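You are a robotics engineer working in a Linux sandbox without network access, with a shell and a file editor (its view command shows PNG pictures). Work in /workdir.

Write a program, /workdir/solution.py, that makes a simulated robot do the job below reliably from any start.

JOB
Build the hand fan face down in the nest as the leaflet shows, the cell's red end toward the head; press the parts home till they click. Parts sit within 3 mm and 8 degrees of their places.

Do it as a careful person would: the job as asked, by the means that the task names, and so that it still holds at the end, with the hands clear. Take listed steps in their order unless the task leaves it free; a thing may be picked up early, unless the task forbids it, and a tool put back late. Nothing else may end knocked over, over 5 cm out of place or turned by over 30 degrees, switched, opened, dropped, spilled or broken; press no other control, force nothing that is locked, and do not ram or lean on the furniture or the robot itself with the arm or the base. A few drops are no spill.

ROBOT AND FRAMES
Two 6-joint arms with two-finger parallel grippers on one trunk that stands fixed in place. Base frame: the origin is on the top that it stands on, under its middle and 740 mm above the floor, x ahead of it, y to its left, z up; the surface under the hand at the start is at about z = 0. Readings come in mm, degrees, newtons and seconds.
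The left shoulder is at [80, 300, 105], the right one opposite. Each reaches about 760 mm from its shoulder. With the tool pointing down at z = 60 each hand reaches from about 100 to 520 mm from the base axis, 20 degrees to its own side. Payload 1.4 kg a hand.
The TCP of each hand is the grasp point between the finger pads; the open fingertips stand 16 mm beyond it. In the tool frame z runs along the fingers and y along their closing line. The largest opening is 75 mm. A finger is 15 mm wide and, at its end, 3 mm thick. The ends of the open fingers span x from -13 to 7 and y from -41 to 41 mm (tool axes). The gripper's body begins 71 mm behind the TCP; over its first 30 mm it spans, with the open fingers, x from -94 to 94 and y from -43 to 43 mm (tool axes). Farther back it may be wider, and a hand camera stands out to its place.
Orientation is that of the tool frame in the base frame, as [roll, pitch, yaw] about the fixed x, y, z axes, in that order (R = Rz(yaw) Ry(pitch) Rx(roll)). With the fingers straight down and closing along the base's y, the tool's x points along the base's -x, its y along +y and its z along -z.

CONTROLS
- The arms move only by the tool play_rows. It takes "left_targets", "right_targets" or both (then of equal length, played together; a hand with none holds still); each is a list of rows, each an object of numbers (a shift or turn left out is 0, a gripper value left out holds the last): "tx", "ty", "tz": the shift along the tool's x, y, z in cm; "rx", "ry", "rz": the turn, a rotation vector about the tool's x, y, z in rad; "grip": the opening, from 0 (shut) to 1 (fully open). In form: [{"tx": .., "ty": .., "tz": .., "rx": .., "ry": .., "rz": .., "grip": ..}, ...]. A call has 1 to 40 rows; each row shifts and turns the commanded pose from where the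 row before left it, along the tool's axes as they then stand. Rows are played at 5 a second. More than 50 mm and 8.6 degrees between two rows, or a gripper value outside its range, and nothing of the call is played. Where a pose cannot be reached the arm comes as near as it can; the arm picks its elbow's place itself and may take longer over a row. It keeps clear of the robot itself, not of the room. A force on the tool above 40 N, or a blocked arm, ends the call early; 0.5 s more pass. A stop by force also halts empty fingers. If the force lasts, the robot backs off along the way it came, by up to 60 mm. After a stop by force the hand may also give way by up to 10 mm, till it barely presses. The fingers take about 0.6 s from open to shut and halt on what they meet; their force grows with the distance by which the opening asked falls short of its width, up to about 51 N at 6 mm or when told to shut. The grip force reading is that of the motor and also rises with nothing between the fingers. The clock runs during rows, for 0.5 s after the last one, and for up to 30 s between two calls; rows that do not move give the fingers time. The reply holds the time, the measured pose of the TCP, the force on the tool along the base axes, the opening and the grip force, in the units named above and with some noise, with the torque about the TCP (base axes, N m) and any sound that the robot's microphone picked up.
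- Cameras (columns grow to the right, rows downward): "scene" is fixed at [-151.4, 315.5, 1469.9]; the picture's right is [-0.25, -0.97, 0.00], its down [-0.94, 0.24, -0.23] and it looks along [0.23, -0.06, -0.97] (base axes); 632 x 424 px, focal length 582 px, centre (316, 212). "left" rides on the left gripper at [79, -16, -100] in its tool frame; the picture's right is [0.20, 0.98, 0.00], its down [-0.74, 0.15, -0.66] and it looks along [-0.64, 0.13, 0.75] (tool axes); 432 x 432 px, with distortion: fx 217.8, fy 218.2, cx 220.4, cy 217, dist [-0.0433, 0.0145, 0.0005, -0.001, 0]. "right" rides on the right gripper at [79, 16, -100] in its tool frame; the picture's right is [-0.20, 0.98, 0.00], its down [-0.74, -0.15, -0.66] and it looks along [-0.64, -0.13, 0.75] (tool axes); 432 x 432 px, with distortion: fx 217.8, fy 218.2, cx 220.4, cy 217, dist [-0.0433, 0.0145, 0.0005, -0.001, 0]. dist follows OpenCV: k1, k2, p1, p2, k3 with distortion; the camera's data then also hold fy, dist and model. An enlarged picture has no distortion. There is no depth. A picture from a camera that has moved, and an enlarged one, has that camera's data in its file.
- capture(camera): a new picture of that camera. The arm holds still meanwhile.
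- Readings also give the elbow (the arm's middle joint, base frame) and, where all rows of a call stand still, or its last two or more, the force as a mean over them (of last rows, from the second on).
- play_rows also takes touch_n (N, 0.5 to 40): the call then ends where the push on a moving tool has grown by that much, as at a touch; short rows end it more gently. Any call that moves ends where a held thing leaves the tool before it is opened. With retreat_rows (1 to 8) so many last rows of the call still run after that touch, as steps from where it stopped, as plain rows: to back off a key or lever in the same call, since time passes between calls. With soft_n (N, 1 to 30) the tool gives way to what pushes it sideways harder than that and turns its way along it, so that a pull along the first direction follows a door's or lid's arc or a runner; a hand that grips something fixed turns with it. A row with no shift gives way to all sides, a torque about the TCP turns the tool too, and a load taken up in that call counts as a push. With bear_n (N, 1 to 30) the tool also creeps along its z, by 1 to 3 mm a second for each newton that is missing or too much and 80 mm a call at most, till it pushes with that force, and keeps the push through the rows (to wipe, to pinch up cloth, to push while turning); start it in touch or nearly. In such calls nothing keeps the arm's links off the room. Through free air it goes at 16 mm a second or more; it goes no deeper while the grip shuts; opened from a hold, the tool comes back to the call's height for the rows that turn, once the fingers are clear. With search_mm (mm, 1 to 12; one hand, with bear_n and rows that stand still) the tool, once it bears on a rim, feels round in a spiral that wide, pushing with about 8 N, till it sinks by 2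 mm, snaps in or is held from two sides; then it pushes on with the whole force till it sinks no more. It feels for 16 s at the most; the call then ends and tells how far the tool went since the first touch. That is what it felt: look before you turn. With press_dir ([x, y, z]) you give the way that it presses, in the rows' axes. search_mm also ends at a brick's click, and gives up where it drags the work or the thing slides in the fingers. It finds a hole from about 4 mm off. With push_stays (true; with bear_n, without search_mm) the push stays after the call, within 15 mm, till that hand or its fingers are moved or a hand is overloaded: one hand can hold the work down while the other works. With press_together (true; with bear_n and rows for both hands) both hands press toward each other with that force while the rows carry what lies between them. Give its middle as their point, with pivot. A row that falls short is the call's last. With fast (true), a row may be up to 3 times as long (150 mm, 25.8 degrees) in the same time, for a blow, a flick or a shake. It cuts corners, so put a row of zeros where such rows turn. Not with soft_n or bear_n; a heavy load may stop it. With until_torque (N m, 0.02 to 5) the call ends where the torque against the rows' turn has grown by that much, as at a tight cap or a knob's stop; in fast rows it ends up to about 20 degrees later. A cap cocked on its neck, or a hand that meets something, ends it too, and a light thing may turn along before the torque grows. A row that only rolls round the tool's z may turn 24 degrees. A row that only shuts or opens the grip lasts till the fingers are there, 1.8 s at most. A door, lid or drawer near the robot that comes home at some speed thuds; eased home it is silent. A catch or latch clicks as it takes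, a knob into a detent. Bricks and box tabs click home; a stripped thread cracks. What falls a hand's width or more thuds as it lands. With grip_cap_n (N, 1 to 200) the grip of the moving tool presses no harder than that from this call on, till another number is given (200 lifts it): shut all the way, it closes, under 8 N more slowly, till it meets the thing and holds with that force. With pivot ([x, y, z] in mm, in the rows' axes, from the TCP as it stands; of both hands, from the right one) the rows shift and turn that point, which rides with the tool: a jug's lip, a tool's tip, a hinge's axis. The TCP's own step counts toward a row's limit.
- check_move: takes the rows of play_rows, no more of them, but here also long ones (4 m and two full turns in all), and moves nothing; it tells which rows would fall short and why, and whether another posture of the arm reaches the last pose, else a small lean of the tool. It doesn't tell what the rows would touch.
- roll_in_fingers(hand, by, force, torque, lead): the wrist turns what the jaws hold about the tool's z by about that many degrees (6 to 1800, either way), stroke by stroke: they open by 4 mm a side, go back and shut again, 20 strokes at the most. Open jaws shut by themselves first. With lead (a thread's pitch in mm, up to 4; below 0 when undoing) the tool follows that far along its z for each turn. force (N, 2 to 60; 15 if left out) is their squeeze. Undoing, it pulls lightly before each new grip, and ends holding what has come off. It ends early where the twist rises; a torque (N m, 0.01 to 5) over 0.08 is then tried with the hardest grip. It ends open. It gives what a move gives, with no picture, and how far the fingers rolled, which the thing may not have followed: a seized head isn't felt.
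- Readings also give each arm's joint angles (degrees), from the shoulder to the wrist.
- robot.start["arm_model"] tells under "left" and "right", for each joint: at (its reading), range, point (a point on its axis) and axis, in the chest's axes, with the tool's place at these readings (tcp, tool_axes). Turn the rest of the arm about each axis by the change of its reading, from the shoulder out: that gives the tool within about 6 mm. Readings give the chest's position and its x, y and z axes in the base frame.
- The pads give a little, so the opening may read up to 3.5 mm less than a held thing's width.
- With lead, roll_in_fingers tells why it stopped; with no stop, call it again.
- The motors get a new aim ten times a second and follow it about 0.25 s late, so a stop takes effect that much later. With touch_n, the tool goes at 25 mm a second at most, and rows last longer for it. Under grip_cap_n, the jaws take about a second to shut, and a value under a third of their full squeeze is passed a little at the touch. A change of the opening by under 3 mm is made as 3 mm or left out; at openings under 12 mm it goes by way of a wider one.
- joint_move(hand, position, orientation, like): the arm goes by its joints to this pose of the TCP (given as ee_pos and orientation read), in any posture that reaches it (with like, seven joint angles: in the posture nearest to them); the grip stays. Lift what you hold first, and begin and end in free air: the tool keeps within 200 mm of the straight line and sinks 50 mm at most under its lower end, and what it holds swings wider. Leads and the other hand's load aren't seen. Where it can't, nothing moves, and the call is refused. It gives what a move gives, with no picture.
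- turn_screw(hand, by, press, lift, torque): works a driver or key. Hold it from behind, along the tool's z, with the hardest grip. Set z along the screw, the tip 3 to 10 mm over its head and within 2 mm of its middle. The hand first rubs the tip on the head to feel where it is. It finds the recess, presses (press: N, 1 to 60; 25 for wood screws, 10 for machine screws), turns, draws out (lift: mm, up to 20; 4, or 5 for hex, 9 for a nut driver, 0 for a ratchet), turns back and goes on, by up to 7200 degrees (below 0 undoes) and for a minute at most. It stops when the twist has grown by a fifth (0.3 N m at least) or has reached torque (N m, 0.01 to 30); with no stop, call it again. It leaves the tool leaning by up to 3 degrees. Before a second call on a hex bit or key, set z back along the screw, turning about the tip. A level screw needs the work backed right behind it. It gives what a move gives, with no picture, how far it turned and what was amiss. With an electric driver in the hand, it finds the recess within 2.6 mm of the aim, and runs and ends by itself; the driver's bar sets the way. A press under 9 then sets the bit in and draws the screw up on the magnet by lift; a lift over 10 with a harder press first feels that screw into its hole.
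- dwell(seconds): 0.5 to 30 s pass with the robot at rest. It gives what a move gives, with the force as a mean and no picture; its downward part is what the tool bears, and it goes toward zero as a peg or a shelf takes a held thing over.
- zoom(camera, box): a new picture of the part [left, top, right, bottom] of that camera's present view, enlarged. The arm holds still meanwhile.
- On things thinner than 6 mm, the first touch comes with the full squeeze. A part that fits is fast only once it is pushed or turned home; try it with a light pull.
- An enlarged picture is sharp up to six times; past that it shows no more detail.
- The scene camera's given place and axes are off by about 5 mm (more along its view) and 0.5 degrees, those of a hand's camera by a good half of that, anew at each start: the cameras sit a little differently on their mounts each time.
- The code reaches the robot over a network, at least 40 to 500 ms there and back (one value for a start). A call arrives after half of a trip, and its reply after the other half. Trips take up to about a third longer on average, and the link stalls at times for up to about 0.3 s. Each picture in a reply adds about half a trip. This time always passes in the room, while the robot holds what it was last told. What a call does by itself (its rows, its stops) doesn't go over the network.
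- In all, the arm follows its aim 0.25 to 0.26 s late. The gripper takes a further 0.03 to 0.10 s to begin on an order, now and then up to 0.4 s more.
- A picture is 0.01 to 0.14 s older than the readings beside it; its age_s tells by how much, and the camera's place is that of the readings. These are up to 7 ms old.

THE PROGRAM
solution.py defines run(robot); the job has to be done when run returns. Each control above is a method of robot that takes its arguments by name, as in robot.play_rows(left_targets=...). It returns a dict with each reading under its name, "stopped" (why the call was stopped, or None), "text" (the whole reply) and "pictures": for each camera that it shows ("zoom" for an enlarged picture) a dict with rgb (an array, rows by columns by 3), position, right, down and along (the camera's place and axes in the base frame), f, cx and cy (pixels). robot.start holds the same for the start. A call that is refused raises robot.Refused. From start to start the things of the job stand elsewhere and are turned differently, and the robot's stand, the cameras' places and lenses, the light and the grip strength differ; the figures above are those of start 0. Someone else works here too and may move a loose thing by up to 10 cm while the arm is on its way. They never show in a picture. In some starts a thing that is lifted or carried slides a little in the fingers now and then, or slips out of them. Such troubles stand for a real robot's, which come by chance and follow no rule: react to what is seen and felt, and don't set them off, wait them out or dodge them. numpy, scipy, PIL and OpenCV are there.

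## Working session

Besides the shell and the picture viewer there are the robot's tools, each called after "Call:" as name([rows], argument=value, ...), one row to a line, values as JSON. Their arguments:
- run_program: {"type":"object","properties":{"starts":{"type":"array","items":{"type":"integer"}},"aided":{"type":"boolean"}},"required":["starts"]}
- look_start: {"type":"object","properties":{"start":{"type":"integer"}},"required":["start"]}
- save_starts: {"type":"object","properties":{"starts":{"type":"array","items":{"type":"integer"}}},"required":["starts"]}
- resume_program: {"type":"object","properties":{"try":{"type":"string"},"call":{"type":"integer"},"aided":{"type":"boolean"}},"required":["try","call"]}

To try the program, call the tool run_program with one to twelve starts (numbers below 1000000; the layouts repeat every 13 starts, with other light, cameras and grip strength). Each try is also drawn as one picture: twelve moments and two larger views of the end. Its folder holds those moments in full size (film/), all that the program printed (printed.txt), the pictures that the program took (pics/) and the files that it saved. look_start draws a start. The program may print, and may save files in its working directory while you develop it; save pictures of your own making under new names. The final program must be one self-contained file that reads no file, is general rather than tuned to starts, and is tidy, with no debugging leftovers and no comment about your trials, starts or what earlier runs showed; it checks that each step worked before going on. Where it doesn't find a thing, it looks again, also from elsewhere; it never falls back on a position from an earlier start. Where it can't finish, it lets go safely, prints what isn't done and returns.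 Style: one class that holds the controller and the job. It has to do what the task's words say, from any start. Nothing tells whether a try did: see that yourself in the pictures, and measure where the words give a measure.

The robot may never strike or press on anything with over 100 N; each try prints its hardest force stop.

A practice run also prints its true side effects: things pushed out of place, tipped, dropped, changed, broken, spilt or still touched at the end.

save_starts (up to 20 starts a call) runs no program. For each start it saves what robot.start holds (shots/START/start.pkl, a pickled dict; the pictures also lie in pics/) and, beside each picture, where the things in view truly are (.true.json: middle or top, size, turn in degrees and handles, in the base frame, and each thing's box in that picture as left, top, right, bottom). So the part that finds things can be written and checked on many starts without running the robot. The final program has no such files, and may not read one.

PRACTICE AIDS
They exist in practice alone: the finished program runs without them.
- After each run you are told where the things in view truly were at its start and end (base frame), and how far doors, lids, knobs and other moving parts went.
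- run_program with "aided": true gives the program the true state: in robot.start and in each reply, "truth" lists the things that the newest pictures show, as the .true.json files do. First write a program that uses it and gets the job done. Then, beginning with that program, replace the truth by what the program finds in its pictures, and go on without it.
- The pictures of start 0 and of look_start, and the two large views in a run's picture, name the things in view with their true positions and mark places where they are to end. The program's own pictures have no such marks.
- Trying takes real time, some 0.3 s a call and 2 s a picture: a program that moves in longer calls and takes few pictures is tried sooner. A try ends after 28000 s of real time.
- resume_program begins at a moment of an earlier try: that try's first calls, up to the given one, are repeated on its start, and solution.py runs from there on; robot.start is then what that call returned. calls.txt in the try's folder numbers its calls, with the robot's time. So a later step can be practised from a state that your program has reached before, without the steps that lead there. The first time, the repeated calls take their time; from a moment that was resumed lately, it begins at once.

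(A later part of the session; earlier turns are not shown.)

Call:
run_program(starts=[13,14,15,16,17,18,19,20,21,22,23,24])

```text
start 13: the program ran to its end; ended at 884 s after 528 calls; force stops 0; side effects: none; picture: runs/036_start13/film.png
truly, at the start (base frame, mm): front housing middle [170.0, 53.0, 13.0], turned 150.0 degrees; ceramic cooler tile middle [232.0, 416.0, 16.0], turned -123.0 degrees; round grille middle [347.0, -78.0, 6.0], turned -148.0 degrees; copper heat sink middle [240.0, 85.0, 5.0], turned -90.0 degrees; small rotor middle [300.0, 564.0, 8.0], turned 158.0 degrees; bare frame middle [156.0, 598.0, 9.0], turned 15.0 degrees; driver board middle [204.0, 374.0, 19.0], turned -123.0 degrees; banded cell middle [186.0, -61.0, 9.0], turned -150.0 degrees; cell clamp middle [383.0, 266.0, 6.0], turned -99.0 degrees; wire loop middle [176.0, 332.0, 16.0], turned -123.0 degrees; open back shell middle [348.0, 109.0, 17.0], turned 19.0 degrees; trim ring middle [9.0, 130.0, 5.0], turned -63.0 degrees; hand fan leaflet middle [548.0, 235.0, 133.0], turned -87.0 degrees; carton of trim rings middle [549.0, -295.0, 55.0], turned -88.0 degrees; parts pallet middle [204.0, 374.0, 8.0], turned -123.0 degrees; carton of rotors middle [543.0, -105.0, 85.0], turned -89.0 degrees
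truly, at the end (base frame, mm): front housing middle [283.0, 225.0, 23.0], turned -90.0 degrees; ceramic cooler tile middle [283.0, 225.0, 18.0], turned 180.0 degrees; copper heat sink middle [283.0, 225.0, 24.0], turned 0.0 degrees; small motor middle [283.0, 225.0, 35.0], turned 63.0 degrees; small rotor middle [300.0, 564.0, 8.0], turned 158.0 degrees; bare frame middle [156.0, 598.0, 9.0], turned 15.0 degrees; driver board middle [204.0, 374.0, 19.0], turned -123.0 degrees; banded cell middle [186.0, -61.0, 9.0], turned -150.0 degrees; cell clamp middle [383.0, 266.0, 6.0], turned -99.0 degrees; wire loop middle [176.0, 332.0, 16.0], turned -123.0 degrees; open back shell middle [348.0, 109.0, 17.0], turned 19.0 degrees; trim ring middle [9.0, 130.0, 5.0], turned -63.0 degrees; hand fan leaflet middle [548.0, 235.0, 133.0], turned -87.0 degrees; parts pallet middle [204.0, 374.0, 8.0], turned -123.0 degrees; carton of back shells middle [549.0, 555.0, 70.0], turned -91.0 degrees; carton of rotors middle [543.0, -105.0, 85.0], turned -89.0 degrees
LIMIT
3 built

start 14: the program ran to its end; ended at 396 s after 228 calls; force stops 0; side effects: none; picture: runs/036_start14/film.png
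truly, at the start (base frame, mm): front housing middle [273.0, 90.0, 13.0], turned 67.0 degrees; ceramic cooler tile middle [145.0, 71.0, 16.0], turned -98.0 degrees; round grille middle [126.0, -474.0, 6.0], turned -7.0 degrees; copper heat sink middle [19.0, -120.0, 5.0], turned -89.0 degrees; small motor middle [401.0, -26.0, 8.0], turned 152.0 degrees; small rotor middle [121.0, 194.0, 8.0], turned -113.0 degrees; bare frame middle [264.0, -62.0, 9.0], turned -177.0 degrees; driver board middle [138.0, 22.0, 19.0], turned -98.0 degrees; banded cell middle [403.0, -300.0, 9.0], turned 166.0 degrees; cell clamp middle [205.0, -106.0, 6.0], turned 104.0 degrees; wire loop middle [130.0, -28.0, 16.0], turned -98.0 degrees; open back shell middle [324.0, -346.0, 17.0], turned -13.0 degrees; trim ring middle [236.0, -511.0, 5.0], turned 38.0 degrees; carton of front housings middle [543.0, 345.0, 55.0], turned -92.0 degrees; carton of back shells middle [549.0, 155.0, 70.0], turned -91.0 degrees; hand fan leaflet middle [564.0, -159.0, 133.0], turned -90.0 degrees
truly, at the end (base frame, mm): front housing middle [283.0, -176.0, 23.0], turned -90.0 degrees; round grille middle [126.0, -474.0, 6.0], turned -7.0 degrees; copper heat sink middle [283.0, -176.0, 24.0], turned -83.0 degrees; small motor middle [452.0, -81.0, 8.0], turned 13.0 degrees; small rotor middle [121.0, 194.0, 8.0], turned -113.0 degrees; bare frame middle [264.0, -62.0, 9.0], turned -177.0 degrees; driver board middle [138.0, 22.0, 19.0], turned -98.0 degrees; banded cell middle [403.0, -300.0, 9.0], turned 166.0 degrees; cell clamp middle [205.0, -106.0, 6.0], turned 104.0 degrees; wire loop middle [130.0, -28.0, 16.0], turned -98.0 degrees; open back shell middle [324.0, -346.0, 17.0], turned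 -13.0 degrees; trim ring middle [236.0, -511.0, 5.0], turned 38.0 degrees; carton of rotors middle [543.0, -505.0, 85.0], turned -89.0 degrees
3 built

start 15: the program ran to its end; ended at 1598 s after 965 calls; force stops 0; side effects: none; picture: runs/036_start15/film.png
truly, at the start (base frame, mm): front housing middle [341.0, 389.0, 13.0], turned 106.0 degrees; ceramic cooler tile middle [225.0, 390.0, 16.0], turned -108.0 degrees; round grille middle [252.0, 92.0, 6.0], turned -128.0 degrees; copper heat sink middle [318.0, 485.0, 5.0], turned 26.0 degrees; small motor middle [343.0, 288.0, 8.0], turned 60.0 degrees; small rotor middle [380.0, 551.0, 8.0], turned -149.0 degrees; bare frame middle [132.0, 525.0, 9.0], turned 148.0 degrees; driver board middle [210.0, 342.0, 19.0], turned -108.0 degrees; banded cell middle [128.0, 80.0, 9.0], turned 13.0 degrees; cell clamp middle [212.0, -17.0, 6.0], turned 92.0 degrees; wire loop middle [194.0, 295.0, 16.0], turned -108.0 degrees; open back shell middle [352.0, 11.0, 17.0], turned 5.0 degrees; trim ring middle [352.0, -136.0, 5.0], turned 7.0 degrees; hand fan leaflet middle [521.0, 188.0, 133.0], turned -91.0 degrees; carton of trim rings middle [599.0, -345.0, 55.0], turned -88.0 degrees; parts pallet middle [210.0, 342.0, 8.0], turned -108.0 degrees
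truly, at the end (base frame, mm): front housing middle [317.0, 181.0, 32.0], turned -87.0 degrees; copper heat sink middle [316.0, 181.0, 33.0], turned 4.0 degrees; small motor middle [316.0, 181.0, 42.0], turned 80.0 degrees; small rotor middle [315.0, 181.0, 55.0], turned 138.0 degrees; bare frame middle [265.0, 178.0, 36.0], turned -86.0 degrees; driver board middle [274.0, 178.0, 42.0], turned -84.0 degrees; banded cell middle [230.0, 176.0, 35.0], turned -88.0 degrees; cell clamp middle [231.0, 176.0, 41.0], turned 93.0 degrees; wire loop middle [198.0, 172.0, 36.0], turned -82.0 degrees; trim ring middle [352.0, -136.0, 5.0], turned 7.0 degrees; parts pallet middle [210.0, 342.0, 8.0], turned -108.0 degrees
LIMIT
9 built

start 16: the program ran to its end; ended at 1083 s after 840 calls; force stops 0; side effects: none; picture: runs/036_start16/film.png
truly, at the start (base frame, mm): front housing middle [244.0, 163.0, 13.0], turned -133.0 degrees; ceramic cooler tile middle [159.0, 25.0, 16.0], turned -97.0 degrees; round grille middle [261.0, -462.0, 6.0], turned -124.0 degrees; copper heat sink middle [221.0, 91.0, 5.0], turned 69.0 degrees; small motor middle [30.0, 94.0, 8.0], turned 12.0 degrees; small rotor middle [94.0, 150.0, 8.0], turned -131.0 degrees; bare frame middle [365.0, 14.0, 9.0], turned 13.0 degrees; driver board middle [153.0, -25.0, 19.0], turned -97.0 degrees; banded cell middle [380.0, -218.0, 9.0], turned -144.0 degrees; cell clamp middle [237.0, -306.0, 6.0], turned -132.0 degrees; wire loop middle [146.0, -75.0, 16.0], turned -97.0 degrees; open back shell middle [363.0, -361.0, 17.0], turned -2.0 degrees; trim ring middle [122.0, -544.0, 5.0], turned 36.0 degrees; carton of front housings middle [543.0, 345.0, 55.0], turned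 -92.0 degrees; hand fan leaflet middle [550.0, -183.0, 133.0], turned -86.0 degrees; carton of back shells middle [549.0, 155.0, 70.0], turned -91.0 degrees
truly, at the end (base frame, mm): front housing middle [282.0, -175.0, 23.0], turned -90.0 degrees; round grille middle [283.0, -175.0, 67.0], turned -49.0 degrees; copper heat sink middle [282.0, -175.0, 24.0], turned -90.0 degrees; small motor middle [282.0, -175.0, 34.0], turned 37.0 degrees; small rotor middle [282.0, -175.0, 46.0], turned -97.0 degrees; bare frame middle [231.0, -175.0, 32.0], turned -90.0 degrees; wire loop middle [142.0, -175.0, 34.0], turned -91.0 degrees; open back shell middle [232.0, -174.0, 45.0], turned -90.0 degrees; trim ring middle [282.0, -175.0, 70.0], turned 136.0 degrees; carton of rotors middle [543.0, -505.0, 85.0], turned -89.0 degrees
13 built

start 17: the program ran to its end; ended at 1432 s after 1003 calls; force stops 0; side effects: none; picture: runs/036_start17/film.png
truly, at the start (base frame, mm): front housing middle [407.0, 360.0, 13.0], turned -135.0 degrees; ceramic cooler tile middle [287.0, 256.0, 16.0], turned -111.0 degrees; round grille middle [244.0, -67.0, 6.0], turned 102.0 degrees; copper heat sink middle [362.0, 254.0, 5.0], turned 164.0 degrees; small motor middle [183.0, 139.0, 8.0], turned -59.0 degrees; small rotor middle [375.0, 161.0, 8.0], turned -95.0 degrees; bare frame middle [169.0, 447.0, 9.0], turned 87.0 degrees; driver board middle [269.0, 209.0, 19.0], turned -111.0 degrees; banded cell middle [353.0, -254.0, 9.0], turned 88.0 degrees; cell clamp middle [406.0, -132.0, 6.0], turned -76.0 degrees; wire loop middle [251.0, 163.0, 16.0], turned -111.0 degrees; open back shell middle [385.0, -4.0, 17.0], turned -26.0 degrees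; trim ring middle [84.0, -76.0, 5.0], turned 68.0 degrees; parts pallet middle [269.0, 209.0, 8.0], turned -111.0 degrees; carton of rotors middle [593.0, -255.0, 85.0], turned -89.0 degrees; carton of back shells middle [599.0, 405.0, 70.0], turned -91.0 degrees
truly, at the end (base frame, mm): front housing middle [334.0, 76.0, 23.0], turned -92.0 degrees; round grille middle [334.0, 76.0, 67.0], turned 59.0 degrees; copper heat sink middle [334.0, 76.0, 24.0], turned -177.0 degrees; small rotor middle [334.0, 76.0, 46.0], turned -166.0 degrees; bare frame middle [282.0, 75.0, 32.0], turned -90.0 degrees; driver board middle [292.0, 75.0, 37.0], turned -90.0 degrees; wire loop middle [194.0, 74.0, 34.0], turned -89.0 degrees; open back shell middle [283.0, 75.0, 45.0], turned -90.0 degrees; trim ring middle [334.0, 76.0, 70.0], turned -93.0 degrees; parts pallet middle [269.0, 209.0, 8.0], turned -111.0 degrees
13 built

start 18: the program ran to its end; ended at 866 s after 638 calls; force stops 0; side effects: none; picture: runs/036_start18/film.png
truly, at the start (base frame, mm): front housing middle [280.0, 80.0, 13.0], turned -155.0 degrees; ceramic cooler tile middle [292.0, 454.0, 16.0], turned -105.0 degrees; round grille middle [188.0, 36.0, 6.0], turned -30.0 degrees; copper heat sink middle [375.0, 290.0, 5.0], turned -134.0 degrees; small motor middle [396.0, 190.0, 8.0], turned 122.0 degrees; small rotor middle [316.0, 284.0, 8.0], turned -62.0 degrees; bare frame middle [407.0, 482.0, 9.0], turned 159.0 degrees; driver board middle [280.0, 406.0, 19.0], turned -105.0 degrees; banded cell middle [249.0, 261.0, 9.0], turned 0.0 degrees; cell clamp middle [35.0, 129.0, 6.0], turned 171.0 degrees; wire loop middle [266.0, 358.0, 16.0], turned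 -105.0 degrees; open back shell middle [425.0, -9.0, 17.0], turned 7.0 degrees; trim ring middle [118.0, -157.0, 5.0], turned 151.0 degrees; parts pallet middle [280.0, 406.0, 8.0], turned -105.0 degrees; carton of trim rings middle [599.0, -345.0, 55.0], turned -88.0 degrees; hand fan leaflet middle [604.0, 160.0, 133.0], turned -91.0 degrees
truly, at the end (base frame, mm): front housing middle [334.0, 175.0, 23.0], turned -135.0 degrees; ceramic cooler tile middle [334.0, 175.0, 18.0], turned 136.0 degrees; round grille middle [188.0, 36.0, 6.0], turned -30.0 degrees; copper heat sink middle [334.0, 174.0, 26.0], turned 144.0 degrees; small motor middle [334.0, 174.0, 35.0], turned -80.0 degrees; small rotor middle [334.0, 174.0, 47.0], turned -102.0 degrees; bare frame middle [296.0, 209.0, 31.0], turned -132.0 degrees; driver board middle [270.0, 185.0, 15.0], turned -109.0 degrees; banded cell middle [249.0, 261.0, 9.0], turned 0.0 degrees; cell clamp middle [35.0, 129.0, 6.0], turned 171.0 degrees; wire loop middle [266.0, 358.0, 16.0], turned -105.0 degrees; open back shell middle [425.0, -9.0, 17.0], turned 7.0 degrees; trim ring middle [118.0, -157.0, 5.0], turned 151.0 degrees; parts pallet middle [280.0, 406.0, 8.0], turned -105.0 degrees; hand fan leaflet middle [604.0, 160.0, 133.0], turned -91.0 degrees; carton of back shells middle [599.0, 505.0, 70.0], turned -91.0 degrees
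LIMIT
6 built

start 19: the program ran to its end; ended at 887 s after 515 calls; force stops 0; side effects: none; picture: runs/036_start19/film.png
truly, at the start (base frame, mm): front housing middle [52.0, 450.0, 13.0], turned 28.0 degrees; ceramic cooler tile middle [292.0, 411.0, 16.0], turned -106.0 degrees; round grille middle [96.0, 81.0, 6.0], turned -5.0 degrees; copper heat sink middle [397.0, 285.0, 5.0], turned 141.0 degrees; small motor middle [153.0, 247.0, 8.0], turned -16.0 degrees; small rotor middle [192.0, 500.0, 8.0], turned -48.0 degrees; bare frame middle [237.0, 26.0, 9.0], turned -159.0 degrees; driver board middle [278.0, 363.0, 19.0], turned -106.0 degrees; banded cell middle [114.0, 187.0, 9.0], turned -114.0 degrees; cell clamp middle [119.0, -80.0, 6.0], turned -72.0 degrees; wire loop middle [263.0, 315.0, 16.0], turned -106.0 degrees; open back shell middle [400.0, 26.0, 17.0], turned 9.0 degrees; trim ring middle [253.0, -127.0, 5.0], turned -68.0 degrees; parts pallet middle [278.0, 363.0, 8.0], turned -106.0 degrees; carton of trim rings middle [599.0, -345.0, 55.0], turned -88.0 degrees; hand fan leaflet middle [586.0, 170.0, 133.0], turned -86.0 degrees
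truly, at the end (base frame, mm): front housing middle [332.0, 175.0, 23.0], turned -91.0 degrees; ceramic cooler tile middle [332.0, 175.0, 18.0], turned -91.0 degrees; round grille middle [96.0, 81.0, 6.0], turned -5.0 degrees; copper heat sink middle [332.0, 175.0, 24.0], turned 90.0 degrees; small rotor middle [332.0, 175.0, 46.0], turned -157.0 degrees; bare frame middle [281.0, 175.0, 32.0], turned -90.0 degrees; driver board middle [291.0, 175.0, 37.0], turned -90.0 degrees; banded cell middle [246.0, 175.0, 34.0], turned -90.0 degrees; cell clamp middle [247.0, 175.0, 39.0], turned -90.0 degrees; wire loop middle [175.0, 173.0, 12.0], turned -92.0 degrees; open back shell middle [400.0, 26.0, 17.0], turned 9.0 degrees; trim ring middle [253.0, -127.0, 5.0], turned -68.0 degrees; parts pallet middle [278.0, 363.0, 8.0], turned -106.0 degrees
9 built

start 20: the program ran to its end; ended at 1117 s after 894 calls; force stops 0; side effects: none; picture: runs/036_start20/film.png
truly, at the start (base frame, mm): front housing middle [421.0, 240.0, 13.0], turned -33.0 degrees; ceramic cooler tile middle [189.0, 441.0, 16.0], turned -74.0 degrees; round grille middle [195.0, 95.0, 6.0], turned -89.0 degrees; copper heat sink middle [307.0, 85.0, 5.0], turned -11.0 degrees; small motor middle [84.0, 151.0, 8.0], turned 99.0 degrees; small rotor middle [281.0, 558.0, 8.0], turned -63.0 degrees; bare frame middle [362.0, 401.0, 9.0], turned 118.0 degrees; driver board middle [202.0, 393.0, 19.0], turned -74.0 degrees; banded cell middle [25.0, 151.0, 9.0], turned -158.0 degrees; cell clamp middle [229.0, -147.0, 6.0], turned 178.0 degrees; wire loop middle [215.0, 345.0, 16.0], turned -74.0 degrees; open back shell middle [392.0, 49.0, 17.0], turned 12.0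 degrees; trim ring middle [277.0, -28.0, 5.0], turned 143.0 degrees; carton of trim rings middle [599.0, -345.0, 55.0], turned -88.0 degrees; hand fan leaflet middle [587.0, 169.0, 133.0], turned -92.0 degrees; carton of rotors middle [593.0, -155.0, 85.0], turned -89.0 degrees
truly, at the end (base frame, mm): front housing middle [334.0, 175.0, 23.0], turned -88.0 degrees; round grille middle [333.0, 175.0, 67.0], turned -54.0 degrees; copper heat sink middle [334.0, 175.0, 24.0], turned 99.0 degrees; small rotor middle [334.0, 175.0, 46.0], turned -154.0 degrees; bare frame middle [282.0, 175.0, 32.0], turned -90.0 degrees; wire loop middle [194.0, 175.0, 34.0], turned -89.0 degrees; open back shell middle [283.0, 175.0, 45.0], turned -90.0 degrees; trim ring middle [334.0, 175.0, 70.0], turned 170.0 degrees; parts pallet middle [202.0, 393.0, 8.0], turned -75.0 degrees
13 built

start 21: the program ran to its end; ended at 13 s after 8 calls; force stops 0; side effects: none; picture: runs/036_start21/film.png
truly, at the start (base frame, mm): front housing middle [97.0, 91.0, 13.0], turned -4.0 degrees; ceramic cooler tile middle [245.0, 384.0, 16.0], turned -100.0 degrees; round grille middle [255.0, -115.0, 6.0], turned 69.0 degrees; copper heat sink middle [421.0, 420.0, 5.0], turned -37.0 degrees; small motor middle [368.0, 389.0, 8.0], turned -45.0 degrees; small rotor middle [259.0, 463.0, 8.0], turned -82.0 degrees; bare frame middle [357.0, 277.0, 9.0], turned -161.0 degrees; driver board middle [237.0, 335.0, 19.0], turned -100.0 degrees; banded cell middle [137.0, 369.0, 9.0], turned -79.0 degrees; cell clamp middle [155.0, 180.0, 6.0], turned 83.0 degrees; wire loop middle [227.0, 286.0, 16.0], turned -100.0 degrees; open back shell middle [296.0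, 45.0, 17.0], turned -25.0 degrees; trim ring middle [345.0, -123.0, 5.0], turned -17.0 degrees; parts pallet middle [237.0, 335.0, 8.0], turned -100.0 degrees; hand fan leaflet middle [573.0, 178.0, 133.0], turned -90.0 degrees; carton of trim rings middle [599.0, -345.0, 55.0], turned -88.0 degrees
truly, at the end (base frame, mm): front housing middle [97.0, 91.0, 13.0], turned -4.0 degrees; ceramic cooler tile middle [245.0, 384.0, 16.0], turned -100.0 degrees; round grille middle [255.0, -115.0, 6.0], turned 69.0 degrees; copper heat sink middle [421.0, 420.0, 5.0], turned -37.0 degrees; small motor middle [368.0, 389.0, 8.0], turned -45.0 degrees; small rotor middle [259.0, 463.0, 8.0], turned -82.0 degrees; bare frame middle [357.0, 277.0, 9.0], turned -161.0 degrees; driver board middle [237.0, 335.0, 19.0], turned -100.0 degrees; banded cell middle [137.0, 369.0, 9.0], turned -79.0 degrees; cell clamp middle [155.0, 180.0, 6.0], turned 83.0 degrees; wire loop middle [227.0, 286.0, 16.0], turned -100.0 degrees; open back shell middle [296.0, 45.0, 17.0], turned -25.0 degrees; trim ring middle [345.0, -123.0, 5.0], turned -17.0 degrees; parts pallet middle [237.0, 335.0, 8.0], turned -100.0 degrees
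0 built

start 22: the program ran to its end; ended at 798 s after 570 calls; force stops 0; side effects: none; picture: runs/036_start22/film.png
truly, at the start (base frame, mm): front housing middle [352.0, 278.0, 13.0], turned 117.0 degrees; ceramic cooler tile middle [222.0, 386.0, 16.0], turned -86.0 degrees; round grille middle [221.0, 40.0, 6.0], turned 19.0 degrees; copper heat sink middle [407.0, 182.0, 5.0], turned -95.0 degrees; small rotor middle [408.0, 501.0, 8.0], turned -34.0 degrees; bare frame middle [139.0, 141.0, 9.0], turned -91.0 degrees; driver board middle [225.0, 336.0, 19.0], turned -86.0 degrees; banded cell middle [113.0, -36.0, 9.0], turned -126.0 degrees; cell clamp middle [124.0, 58.0, 6.0], turned -143.0 degrees; wire loop middle [228.0, 286.0, 16.0], turned -86.0 degrees; open back shell middle [412.0, 51.0, 17.0], turned 3.0 degrees; trim ring middle [210.0, -102.0, 5.0], turned 141.0 degrees; parts pallet middle [225.0, 336.0, 8.0], turned -86.0 degrees; carton of trim rings middle [599.0, -345.0, 55.0], turned -88.0 degrees; hand fan leaflet middle [588.0, 160.0, 133.0], turned -90.0 degrees; carton of rotors middle [593.0, -155.0, 85.0], turned -89.0 degrees
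truly, at the end (base frame, mm): front housing middle [332.0, 175.0, 23.0], turned -91.0 degrees; round grille middle [221.0, 40.0, 6.0], turned 19.0 degrees; copper heat sink middle [332.0, 175.0, 24.0], turned 179.0 degrees; small motor middle [343.0, 167.0, 36.0], turned 52.0 degrees; small rotor middle [408.0, 501.0, 8.0], turned -34.0 degrees; bare frame middle [139.0, 141.0, 9.0], turned -91.0 degrees; driver board middle [225.0, 336.0, 19.0], turned -86.0 degrees; banded cell middle [113.0, -36.0, 9.0], turned -126.0 degrees; cell clamp middle [124.0, 58.0, 6.0], turned -143.0 degrees; wire loop middle [228.0, 286.0, 16.0], turned -86.0 degrees; open back shell middle [412.0, 51.0, 17.0], turned 3.0 degrees; trim ring middle [210.0, -102.0, 5.0], turned 141.0 degrees; parts pallet middle [225.0, 336.0, 8.0], turned -86.0 degrees; hand fan leaflet middle [588.0, 160.0, 133.0], turned -90.0 degrees; carton of back shells middle [599.0, 505.0, 70.0], turned -91.0 degrees
LIMIT
3 built

start 23: the program ran to its end; ended at 515 s after 370 calls; force stops 0; side effects: none; picture: runs/036_start23/film.png
truly, at the start (base frame, mm): ceramic cooler tile middle [233.0, 354.0, 16.0], turned -102.0 degrees; round grille middle [103.0, -86.0, 6.0], turned -134.0 degrees; copper heat sink middle [367.0, 259.0, 5.0], turned 162.0 degrees; small motor middle [346.0, 611.0, 8.0], turned -139.0 degrees; small rotor middle [138.0, 228.0, 8.0], turned -99.0 degrees; bare frame middle [327.0, 497.0, 9.0], turned 142.0 degrees; driver board middle [222.0, 305.0, 19.0], turned -102.0 degrees; banded cell middle [446.0, 93.0, 9.0], turned 20.0 degrees; cell clamp middle [270.0, 64.0, 6.0], turned -24.0 degrees; wire loop middle [210.0, 257.0, 16.0], turned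 -102.0 degrees; open back shell middle [350.0, 8.0, 17.0], turned -13.0 degrees; trim ring middle [300.0, -186.0, 5.0], turned 157.0 degrees; parts pallet middle [222.0, 305.0, 8.0], turned -102.0 degrees; carton of trim rings middle [599.0, -345.0, 55.0], turned -88.0 degrees; hand fan leaflet middle [592.0, 180.0, 133.0], turned -87.0 degrees; carton of rotors middle [593.0, -155.0, 85.0], turned -89.0 degrees
truly, at the end (base frame, mm): front housing middle [333.0, 176.0, 23.0], turned -91.0 degrees; ceramic cooler tile middle [334.0, 176.0, 18.0], turned -91.0 degrees; round grille middle [103.0, -86.0, 6.0], turned -134.0 degrees; copper heat sink middle [333.0, 176.0, 24.0], turned 172.0 degrees; small motor middle [333.0, 176.0, 35.0], turned 54.0 degrees; small rotor middle [138.0, 228.0, 8.0], turned -99.0 degrees; bare frame middle [327.0, 497.0, 9.0], turned 142.0 degrees; driver board middle [222.0, 305.0, 19.0], turned -102.0 degrees; banded cell middle [446.0, 93.0, 9.0], turned 20.0 degrees; cell clamp middle [270.0, 64.0, 6.0], turned -24.0 degrees; wire loop middle [210.0, 257.0, 16.0], turned -102.0 degrees; open back shell middle [350.0, 8.0, 17.0], turned -13.0 degrees; parts pallet middle [222.0, 305.0, 8.0], turned -102.0 degrees
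3 built

start 24: the program ran to its end; ended at 307 s after 202 calls; force stops 0; side effects: none; picture: runs/036_start24/film.png
truly, at the start (base frame, mm): front housing middle [439.0, 216.0, 13.0], turned -7.0 degrees; ceramic cooler tile middle [186.0, 427.0, 16.0], turned -88.0 degrees; round grille middle [135.0, 9.0, 6.0], turned -172.0 degrees; copper heat sink middle [246.0, 263.0, 5.0], turned -56.0 degrees; small motor middle [120.0, 234.0, 8.0], turned -175.0 degrees; small rotor middle [280.0, 344.0, 8.0], turned 137.0 degrees; bare frame middle [382.0, 417.0, 9.0], turned 7.0 degrees; driver board middle [187.0, 377.0, 19.0], turned -88.0 degrees; banded cell middle [332.0, 264.0, 9.0], turned 24.0 degrees; cell clamp middle [211.0, -151.0, 6.0], turned -110.0 degrees; wire loop middle [188.0, 327.0, 16.0], turned -88.0 degrees; open back shell middle [389.0, 43.0, 17.0], turned -13.0 degrees; trim ring middle [139.0, 114.0, 5.0], turned -117.0 degrees; carton of trim rings middle [599.0, -345.0, 55.0], turned -88.0 degrees; hand fan leaflet middle [604.0, 189.0, 133.0], turned -87.0 degrees; carton of rotors middle [593.0, -155.0, 85.0], turned -89.0 degrees
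truly, at the end (base frame, mm): front housing middle [333.0, 174.0, 23.0], turned -90.0 degrees; ceramic cooler tile middle [333.0, 174.0, 18.0], turned -90.0 degrees; round grille middle [135.0, 9.0, 6.0], turned -172.0 degrees; copper heat sink middle [333.0, 174.0, 24.0], turned -90.0 degrees; small motor middle [120.0, 234.0, 8.0], turned -175.0 degrees; small rotor middle [280.0, 344.0, 8.0], turned 137.0 degrees; bare frame middle [382.0, 417.0, 9.0], turned 7.0 degrees; driver board middle [187.0, 377.0, 19.0], turned -88.0 degrees; banded cell middle [332.0, 264.0, 9.0], turned 24.0 degrees; wire loop middle [188.0, 327.0, 16.0], turned -88.0 degrees; open back shell middle [389.0, 43.0, 17.0], turned -13.0 degrees; trim ring middle [139.0, 114.0, 5.0], turned -117.0 degrees; parts pallet middle [187.0, 377.0, 8.0], turned -88.0 degrees
3 built
```

```bash
cd /workdir && python3 dev/sm.py runs/036_* | cut -c1-260
```

```text
## runs/036_start13  t 1141 cpu 97
ready@51: | surveyed@114: | housing@147: Dl L0 | tile@175: Dl L5 | sink@215: Dl L1* P19 | Rl Dl L1 ASKEW[-3.06 -0.14 7.74 2.01 0.02 2.42] <<the fingers missed the motor>> <<the motor is not to be seen>> <<the motor is not to be seen>> <<the motor is not to be 
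## runs/036_start14  t 548 cpu 56
ready@51: | surveyed@110: | housing@141: Dr L-0 | tile@168: Dr L5 | sink@208: Dr L1* P24 | Rr nosight <<the motor is no longer where it was>> <<no grasp reaches the motor>> <<no grasp reaches the motor>> <<no grasp reaches the motor>> <<no grasp reaches the mo
## runs/036_start15  t 2164 cpu 152
ready@51: | surveyed@105: | housing@159: Rl Dl L0 | tile@281: Dl L6 L6 L6 L6 L6 L6 ASKEW[ 0.76 -3.01  1.83 -16.8  -1.06 -0.26] | sink@323: Dl L1* P14 | motor@403: Rl SLID[ 0.16 -0.11 -2.44 0.01 -0.11 -0.27] Rl Dl L1 ASKEW[-1.25 -0.19 5.42 1.24 -3.05 0.49]* P19
## runs/036_start16  t 1720 cpu 132
ready@51: | surveyed@112: | housing@165: Dr <<the fingers missed the front housing>> Dr L0 | tile@208: Dr L6 L5 | sink@250: Dr L1* P19 | motor@329: Rl Rr nosight <<the motor is no longer where it was>> Rr Dr L1 ASKEW[-2.2  0.54 6.2 -0.56 -2.56 -2.67]* P19 | ro
## runs/036_start17  t 2167 cpu 140
ready@51: | surveyed@106: | housing@166: Rl Dl L0 | tile@196: Dl L5 | sink@241: Dl L1* P14 | motor@422: Rl Rl Dl L4 L-0 ASKEW[-2.25 -1.17 6.66 -0.96 -0.15 -0.86] L10 SLID[-2.28 0.52 3.59 -0.42 -0.67 -0. ] L3 ASKEW[-2.58 0.06 5.7  1.21 3.95 2.02] SLID[-2.02 -0.
## runs/036_start18  t 1133 cpu 83
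ready@51: | surveyed@108: | housing@139: Dl L-0 | tile@164: Dl L4 | sink@200: Dl L1* P19 | motor@289: Rl Rr Dl L1 ASKEW[-2.05 -0.36 5.59 0.79 -1.67 2.03]* P19 | rotor@334: Dl L1 ASKEW[-1.25 -0.11 2.54 -0.13 0.15 -0.44]* P19 | frame@393: Rl Dl L-0* P19 | Dl SLI
## runs/036_start19  t 1243 cpu 83
ready@51: | surveyed@106: | housing@139: Dl L-0 | tile@162: Dl L5 | sink@203: Dl L1* P14 | motor@263: Rl(0.22) Dl L1 ASKEW[-2.12 -0.73 6.12 0.47 -1.88 -1.01]* P19 | rotor@304: Dl L1* P14 | frame@356: Dl L0* P24 | board@394: Dl L1* P14 | cell@438: Dl SLID[ -4.2
## runs/036_start20  t 1729 cpu 125
ready@51: | surveyed@111: | housing@144: Dl L0 | tile@168: Dl L5 | sink@243: Dl L0 P24 P29* P24 | motor@318: Rl SLID[ 0.68 -0.36 -3.07 -0.09 0.32 -0.18] Rl Dl L-0 ASKEW[ -1.24 -0.03  6.29  2.93 -12.3  -0.47]* P19 | rotor@357: Dl L1* P14 | frame@423: Rl Dl L-0*
## runs/036_start21 
!!Stopped: the nest is not to be seen. !!Not built in: front housing, cooler tile, heat sink, motor, rotor, frame, driver board, cell, cell clamp, wire loop, bac
## runs/036_start22  t 1118 cpu 94
ready@51: | surveyed@108: | housing@142: Dl L0 | tile@171: Dl L5 | sink@214: Dl L1* P14 | Rl Dl L1 ASKEW[-2.49 -0.75 6.33 -1.39 0.06 0.03] SLID[-1.5  0.12 4.62 0.53 4.33 -0.21] L1 ASKEW[-2.6 -0.99 6.97 -1.01 -1.02 1.53] L10 SLID[-2.96 0.46 4.44 0.32 -0.2 -0.03
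## runs/036_start23  t 805 cpu 80
ready@51: | surveyed@106: | housing@140: Dl L1 | tile@171: Dl SLID[-5.32 0.62 6.35 -0.16 -4.19 -0.35] L5 | sink@219: Dl L1* P19 | Rl SLID[ 1.99 -0.23 -3.05 -0.25 -0.24 -0.19] Dl L1 ASKEW[-3.22 -1.14 8.03 -1.07 1.24 -1.08] SLID[-2.6  0.66 4.61 -0.09 1.77 0.08] 
## runs/036_start24  t 448 cpu 52
ready@51: | surveyed@105: | housing@134: Dl L1 | tile@165: Dl L5 | sink@201: Dl L1* P19 | <<no grasp reaches the motor>> <<no grasp reaches the motor>> <<no grasp reaches the motor>> <<no grasp reaches the motor>> <<no grasp reaches the motor>> <<no grasp reac
```

```bash
cd /workdir && cat src/h_move.py
```

```text
    # ------------------------------------------------------------ taking and setting down

    def sight(self, arm, part, T):
        """The pose of a loose part in a close look, if it still lies about at T."""
        view = self.look(arm, apply(T, part.middle), part.radius + 14)
        self.keep(view, "sight " + part.name) #D
        poses = [pose(T[:3, 3] + [0, 0, h], rot("z", a) @ T[:3, :3]) for a in (-4, 0, 4) for h in (-2, 1, 4)]
        tilt = 0.5 if part.fell is None else 3
        screens = self.fixed() * (part.fell is None)
        seen = self.locate(view, part, poses, 12, (4, 4, 2, tilt, tilt, 4), screens)
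        if seen.met < 0.38:
            print("  sight failed", seen.met) #D
            return None
        expected = pose([*seen.T[:2, 3], T[2, 3]], rot("z", heading(seen.T @ inv(T))) @ T[:3, :3])
        free = seen.T[2, 3] - T[2, 3] #D
        seen = fit([(view, part.shape)], seen.T, (4, 4, 1.2, tilt, tilt, 4), 0.4, screens, expected)
        print("  sight", offset(T, seen.T) * [1, 1, 1, 57, 57, 57], seen.met, "r", np.linalg.norm(seen.T[:2, 3] - arm.base), "free z", free) #D
        return seen.T

    def regard(self, load, view, sigma):
        """Updates the pose of the held part from a picture, allowing for its having slid in the fingers."""
        shape, hand = load.part.shape, self.hand(load.arm)
        expected, cell = hand @ load.pose, max(0.5, 1.3 * shape.gleam)
        guesses = [expected] + search(view, shape, [expected], 3, cell, keep=2)
        held = best_fit(view, shape, guesses, spread_of(sigma, hand), 0.6, expected=expected, bloom=0.1)
        slides = [hand @ pose([0, 0, TIP + z]) @ spin("y", a) @ pose([0, 0, -TIP]) @ load.pose
                  for z in (-3, 0, 3, 6) for a in range(-18, 19, 6)]
        slid = best_fit(view, shape, search(view, shape, slides, 9, cell),
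                        spread_of((1.5, 0.5, 4, 2, 6, 2), hand), 0.8, bloom=0.1)
        seen = likelier(held, slid)
        before = load.pose #D
        if seen.met > 0.33:
            load.pose = inv(hand) @ seen.T
        print("  in hand", offset(before, load.pose) * [1, 1, 1, 57, 57, 57], held.met, held.gain, slid.met, slid.gain, "SLID" if seen is slid else "") #D

    def look_at_load(self, load, more):
        return self.look(load.arm, apply(self.hand(load.arm) @ load.pose, load.part.middle), load.part.radius + more)

    def depth_of(self, way, T):
        """How far the fingertips reach below the top of the part at T."""
        return apply(T, way.part.shape.V)[:, 2].max() - apply(T @ way.grasp.pose, [0, 0, TIP])[2] + way.grasp.lean / 9

    def pick(self, way):
        """Goes to a loose part, takes a close look and takes it."""
        arm, part = way.arm, way.part
        self.failed.append(way.start @ way.grasp.pose)
        self.grip(arm, way.grasp.opening)
        self.travel(arm, raised(way.start @ way.grasp.pose, self.depth_of(way, way.start) + 18))
        seen = self.sight(arm, part, way.start)
        if seen is None:
            self.forget(part, way.start[:3, 3])
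            raise RuntimeError("the %s is no longer where it was" % part.name)
        self.take(way, seen, 22)
        self.failed.pop()

    def take(self, way, T, lift):
        """Lowers the open fingers round the part at T, grips it and lifts it."""
        arm, part, grasp = way.arm, way.part, way.grasp
        goal = T @ grasp.pose
        above = raised(goal, self.depth_of(way, T) + 3)
        self.slide(arm, above)
        self.settle(arm, above, within=(2, 0.7, 0.7, 1.5), tries=3)
        self.slide(arm, raised(goal, 1), 6)
        self.settle(arm, goal, within=(0.35, 0.6, 0.6, 2), tries=5)
        before = self.hand(arm)
        there = np.linalg.norm(offset(goal, before)[:3]) < 3
        if there:
            self.grip(arm, 0, part.squeeze)
        print("  grip", arm.width, grasp.width, "off", offset(goal, before)[:3], offset(goal, self.hand(arm))[:3]) #D
        if not (there and -5 < arm.width - grasp.width < 2):
            self.let_go(arm, grasp.opening, above[2, 3] - goal[2, 3] + 15)
            self.forget(part, T[:3, 3])
            raise RuntimeError("the fingers missed the " + part.name)
        way.pose, way.width = inv(before) @ T, arm.width
        way.pose[1, 3] = inv(grasp.pose)[1, 3]
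        arm.load, part.fell = way, None
        self.places.pop(part.name, None)
        self.remap()
        self.slide(arm, raised(self.hand(arm), lift), 8)
        view = self.look_at_load(way, 8)
        self.keep(view, "held " + part.name) #D
        self.regard(way, view, (1.2, 0.3, 0.5, 1, 2, 2))

    def let_go(self, arm, width, rise):
        arm.load = None
        self.grip(arm, width)
        self.slide(arm, raised(self.hand(arm), rise), 8)

    def lay_aside(self, load):
        """Chooses a spot on the mat for a part that was meant for its seat."""
        puts, rest = self.puts(load.part), load.part.rests[0]
        self.remap()
        if not self.choose_spot(load.part, load, rest, rest, puts):
            raise RuntimeError("there is no room to set the %s down" % load.part.name)
        self.failed.append(self.nest @ load.seat @ load.grasp.pose)
        load.seat = None

    def set_down(self, load):
        arm, part = load.arm, load.part
        self.travel(arm, raised(load.low @ inv(load.pose), 18))
        self.regard(load, self.look_at_load(load, 8), (0.15, 0.1, 0.15, 0.3, 0.5, 0.5))
        goal = load.low @ inv(load.pose)
        self.slide(arm, raised(goal, 1.5), 5)
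        self.follow(arm, [self.dipped(arm, self.joints(arm), self.hand(arm)[2, 3] - goal[2, 3] + 0.8)])
        self.relax(arm)
        self.places[part.name] = load.rest
        self.let_go(arm, load.grasp.opening + 4, 30)
        self.remap()

    # ------------------------------------------------------------ fitting parts in

    def seat_in(self, view, part, seat, screens):
        """Poses of the nest and of a seat in it as this picture shows them, whatever is left of the arm's errors."""
        middle = pose(apply(inv(self.nest), ground(view, view.size / 2, 30)))
        shape = joined([(self.assembly, inv(middle))])
        expected = self.nest @ middle
        guesses = [expected] + search(view, shape, [raised(expected, h) for h in (-2, 0, 2)], 5, 0.7, screens, keep=2)
        seen = best_fit(view, shape, guesses, [1.5, 1.5, 1, 0.25, 0.25, 0.4], 1, screens, expected, 2500)
        print("  nest", offset(expected, seen.T) * [1, 1, 1, 57, 57, 57], seen.met) #D
        nest_pose = work = seen.T @ inv(middle)
        if part.host != "nest":
            parts = joined([(self.things[name].shape, inv(middle) @ T)
                            for name, T in self.built.items() if name != "nest"])
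            before = seen.T #D
            seen = fit([(view, parts)], seen.T, [0.5, 0.5, 0.2, 0.1, 0.1, 0.7], 0.7, screens, count=2000)
            print("  work", offset(before, seen.T) * [1, 1, 1, 57, 57, 57], seen.met) #D
            work = seen.T @ inv(middle)
        return nest_pose, work @ seat

    def aim(self, load, aside):
        """Pose of the seat, shifted a little along the hand's axes, as one picture shows it with the held part."""
        arm, part = load.arm, load.part
        view = self.look_at_load(load, 28)
        self.keep(view, "hover " + part.name) #D
        self.regard(load, view, (0.15, 0.1, 0.15, 0.3, 0.5, 0.5))
        nest, seat = self.seat_in(view, part, load.seat, [(part.shape, self.hand(arm) @ load.pose)])
        self.drawn(view, [(self.assembly, nest), (part.shape, self.hand(arm) @ load.pose)], "hover " + part.name) #D
        return pose([*self.hand(arm)[:2, :2] @ aside, 0]) @ seat

    def lower_in(self, load, aside):
        """One try at lowering the held part into its seat; gives the height above the seat that it came to."""
        arm, part = load.arm, load.part

        def above(height):
            return raised(seat, height) @ inv(load.pose)

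        def before(entry):
            return tool_pose(arm.build, self.dipped(arm, joint_angles(arm.build, above(entry - 0.5)), -2.5))

        def gap():
            return (inv(seat) @ self.hand(arm) @ load.pose)[:3, 3]

        seat, end = self.aim(load, aside), max(part.short, part.catch - 0.5)
        for entry in part.entries:
            self.slide(arm, before(entry), 5)
            seat = self.aim(load, aside)
            self.settle(arm, before(entry), load.pose[:3, 3])
            first = gap() #D
            self.follow(arm, [self.dipped(arm, self.joints(arm), gap()[2] - max(entry - 2.5, end))])
            print("  start", first, "dipped", gap()) #D
        height = np.inf
        while end + 1.5 < gap()[2] < height - 1:
            height = gap()[2]
            self.slide(arm, above(max(end, height - 4.5)), 3)
            print("  slid", gap()) #D
        if not part.short and gap()[2] < end + 3:
            self.bear(arm, above(end), load.pose[:3, 3], 2)
        print("  lowered", gap(), arm.force) #D
        self.second_opinion(load, seat, seat) #D
        height = gap()[2]
        self.relax(arm)
        return height

    def insert(self, load):
        """Brings the held part into its seat, as deep as it goes lightly; tells whether it went in."""
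        arm, part = load.arm, load.part
        self.travel(arm, raised(self.nest @ load.seat, part.entries[0] + 9) @ inv(load.pose))
        self.checkpoint("over " + part.name) #D
        for n, aside in enumerate([(0, 0), (0, 0), (1.1, 0), (-1.1, 0), (0, 0.8), (0, -0.8)]):
            height = self.lower_in(load, aside)
            if height < max(part.short + 0.8, part.catch, 1.5) + 1 + 0.2 * n or self.clicks > self.clicks_due():
                self.let_go(arm, load.grasp.width + 6, self.depth_of(load, np.eye(4)) + 10)
                return True
            self.slide(arm, raised(self.hand(arm), part.entries[0] + 7 - height), 5)
        return False

    def clicks_due(self):
        return sum(part.catch > 0 for part in self.parts if part.name in self.built)

    def inspect(self, arm, part, seat):
        """Poses, as the arm sees them now, of a seat and of the part that should be in it (None if not seen)."""
        view = self.look(arm, apply(self.nest @ seat, part.middle), part.radius + 25)
        nest, seat = self.seat_in(view, part, seat, [(part.shape, self.nest @ seat)])
        screens, cell = [(self.assembly, nest)], max(0.5, 1.3 * part.shape.gleam)
        flat = best_fit(view, part.shape, [raised(seat, height) for height in (0, 2, 4)],
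                        [0.4, 0.4, 3, 2, 2, 2], 1, screens, seat, bloom=0.1)
        lean = min(15, 300 / part.radius)
        poses = [raised(seat, height) @ spin("xy", tilt) for height in (3, 7)
                 for tilt in ((0, 0), (lean, 0), (-lean, 0), (0, lean), (0, -lean))]
        askew = best_fit(view, part.shape, search(view, part.shape, poses, 8, cell, screens),
                         [3, 3, 3, 8, 8, 6], 1, screens, bloom=0.1)
        seen = likelier(flat, askew)
        T = seen.T if seen.T[2, 3] > seat[2, 3] else at_height(view, part, seen.T, seat[2, 3])
        self.keep(view, "placed " + part.name, seat=seat, nest=nest) #D
        self.drawn(view, [(self.assembly, nest), (part.shape, seen.T)], "placed " + part.name) #D
        print("  placed", offset(np.eye(4), inv(seat) @ seen.T) * [1, 1, 1, 57, 57, 57], flat.met, flat.gain, askew.met, askew.gain, "ASKEW" if seen is askew else "") #D
        return seat, T if seen.met > 0.27 else None

    def poise(self, arm, part, seat, presses):
        """Brings the fingertips over a part, ready to press it; gives their pose in the seat's frame."""
        self.remap(without=("nest",))
        _, T, hold = max(((*self.best_turn(arm, part, self.nest @ seat, hold, hold.width), hold) for hold in presses),
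                         key=lambda o: o[0] - np.linalg.norm(offset(self.hand(arm), o[1] @ o[2].pose)[3:]) / 20)
        self.remap(also=[(part.shape, raised(self.nest @ seat, 4))])
        self.travel(arm, raised(T @ hold.pose, 28))
        self.grip(arm, hold.width)
        return inv(self.nest @ seat) @ T @ hold.pose

    def push(self, arm, goal, most):
        """Presses with the fingertips, harder and harder till it clicks or the force is at its most."""
        self.slide(arm, raised(goal, 5), 5)
        self.settle(arm, raised(goal, 5), within=(1, 0.5, 0.5, 2))
        self.slide(arm, goal, 3)
        for force in range(4, most + 1, 5):
            if not self.bear(arm, goal, (0, 0, TIP), force) or self.clicks > self.clicks_due():
                break
        print("  push", force, offset(goal, self.hand(arm))[:3], arm.force) #D
        self.relax(arm)
        self.slide(arm, raised(self.hand(arm), 18), 8)

    def centre(self, way, seat):
        """Pinches from all sides, just above the guides, to nudge a part that has stayed on them into the seat."""
        arm, part = way.arm, way.part
        level = raised(seat, part.entries[0] + 0.8 - apply(way.grasp.pose, [0, 0, TIP])[2])
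        poses = [level @ S @ way.grasp.pose for S in part.turns]
        for pair in (poses[::2], poses[1::2]):
            T = max(pair, key=lambda T: room_in_joints(joint_angles(arm.build, T)))
            self.grip(arm, way.grasp.width + 12)
            self.travel(arm, raised(T, 22))
            self.slide(arm, raised(T, 1), 6)
            self.settle(arm, T, within=(0.4, 0.4, 0.4, 2))
            self.grip(arm, way.grasp.width + 0.6, 8)
            self.let_go(arm, way.grasp.width + 6, 22)

    def drive_home(self, way):
        """Checks the part in its seat and presses it till it clicks; gives its pose in the nest, if it is home.

        A part that will not go home is taken out again."""
        arm, part = way.arm, way.part
        for n in range(4):
            press = self.poise(arm, part, way.seat, part.presses[n % len(part.presses)])
            seat, T = self.inspect(arm, part, way.seat)
            clicked = self.clicks > self.clicks_due()
            if T is None:
                break
            miss = offset(np.eye(4), inv(seat) @ T)
            aside, height, tilt = np.linalg.norm(miss[:2]), miss[2], np.degrees(np.linalg.norm(miss[3:5]))
            turned_off = abs(np.degrees(miss[5])) > part.twist and part.period > 15
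            down = aside < 1.8 and height < 1.8 and tilt < 5 and not turned_off
            if clicked or down and (not part.catch or n == 3):
                return way.seat @ spin("z", np.degrees(miss[5]))
            if part.short and aside < 5 and n < 2:
                print("centre") #D
                self.centre(way, seat)
            elif aside > 2.5 or tilt > 20 or turned_off or n == 3:
                self.grip(arm, way.grasp.width + 6)
                self.take(way, T, part.entries[0] + 10)
                return None
            else:
                self.push(arm, seat @ pose(miss[:3]) @ press, (29 if n else 24) if part.catch else 9)
            if self.clicks > self.clicks_due():
                return way.seat @ spin("z", np.degrees(miss[5]))
        self.forget(part, apply(seat, part.middle), seat)
        raise RuntimeError("the %s is not in its seat" % part.name)

    def advance(self, part):
        """Takes the part a stage further: to a better spot on the mat, or home."""
        way = next((arm.load for arm in self.arms if arm.load), None)
        if way is None:
            if part.name not in self.places:
                self.seek(part)
            way = self.plan(part)
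            print("plan", part.name, way.arm.side, "direct" if way.seat is not None else "relay", round(way.ease, 2), way.grasp.lean) #D
            if way.start is not None:
                self.pick(way)
        if way.arm.load and way.seat is not None and not self.insert(way):
            self.lay_aside(way)
        if way.seat is None:
            self.set_down(way)
            return
        home = self.drive_home(way)
        if home is not None:
            self.built[part.name] = home
            self.assembly = joined([(self.assembly, np.eye(4)), (part.shape, home)])
            self.clicks, self.failed = self.clicks_due(), []
        self.remap()

    def build_in(self, part):
        trouble = "the %s does not go home" % part.name
        part.searches = 0
        for _ in range(8):
            try:
                self.advance(part)
            except (RuntimeError, self.robot.Refused) as error:
                trouble = error
                print("TROUBLE", error) #D
                self.checkpoint("trouble") #D
                self.remap()
            if part.name in self.built:
                self.checkpoint("built " + part.name) #D
                return
        raise RuntimeError(trouble)

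    # ------------------------------------------------------------ the whole job

    def withdraw(self, arm):
        """Sets down what the hand still holds and takes the hand out of the way."""
        if arm.load:
            if arm.load.seat is not None:
                self.lay_aside(arm.load)
            self.set_down(arm.load)
        if not arm.parked:
            self.park(arm)

    def run(self):
        try:
            self.get_ready()
            self.checkpoint("ready") #D
            self.survey()
            self.checkpoint("surveyed") #D
            for part in self.parts:
                self.build_in(part)
        except (RuntimeError, self.robot.Refused) as error:
            print("Stopped: %s." % error)
        for arm in self.arms:
            try:
                self.withdraw(arm)
            except (RuntimeError, self.robot.Refused) as error:
                print("The %s hand is not clear: %s." % (arm.side, error))
        left = [part.name for part in self.parts if part.name not in self.built]
        print("Not built in: %s." % ", ".join(left) if left else "The fan is built.")
```

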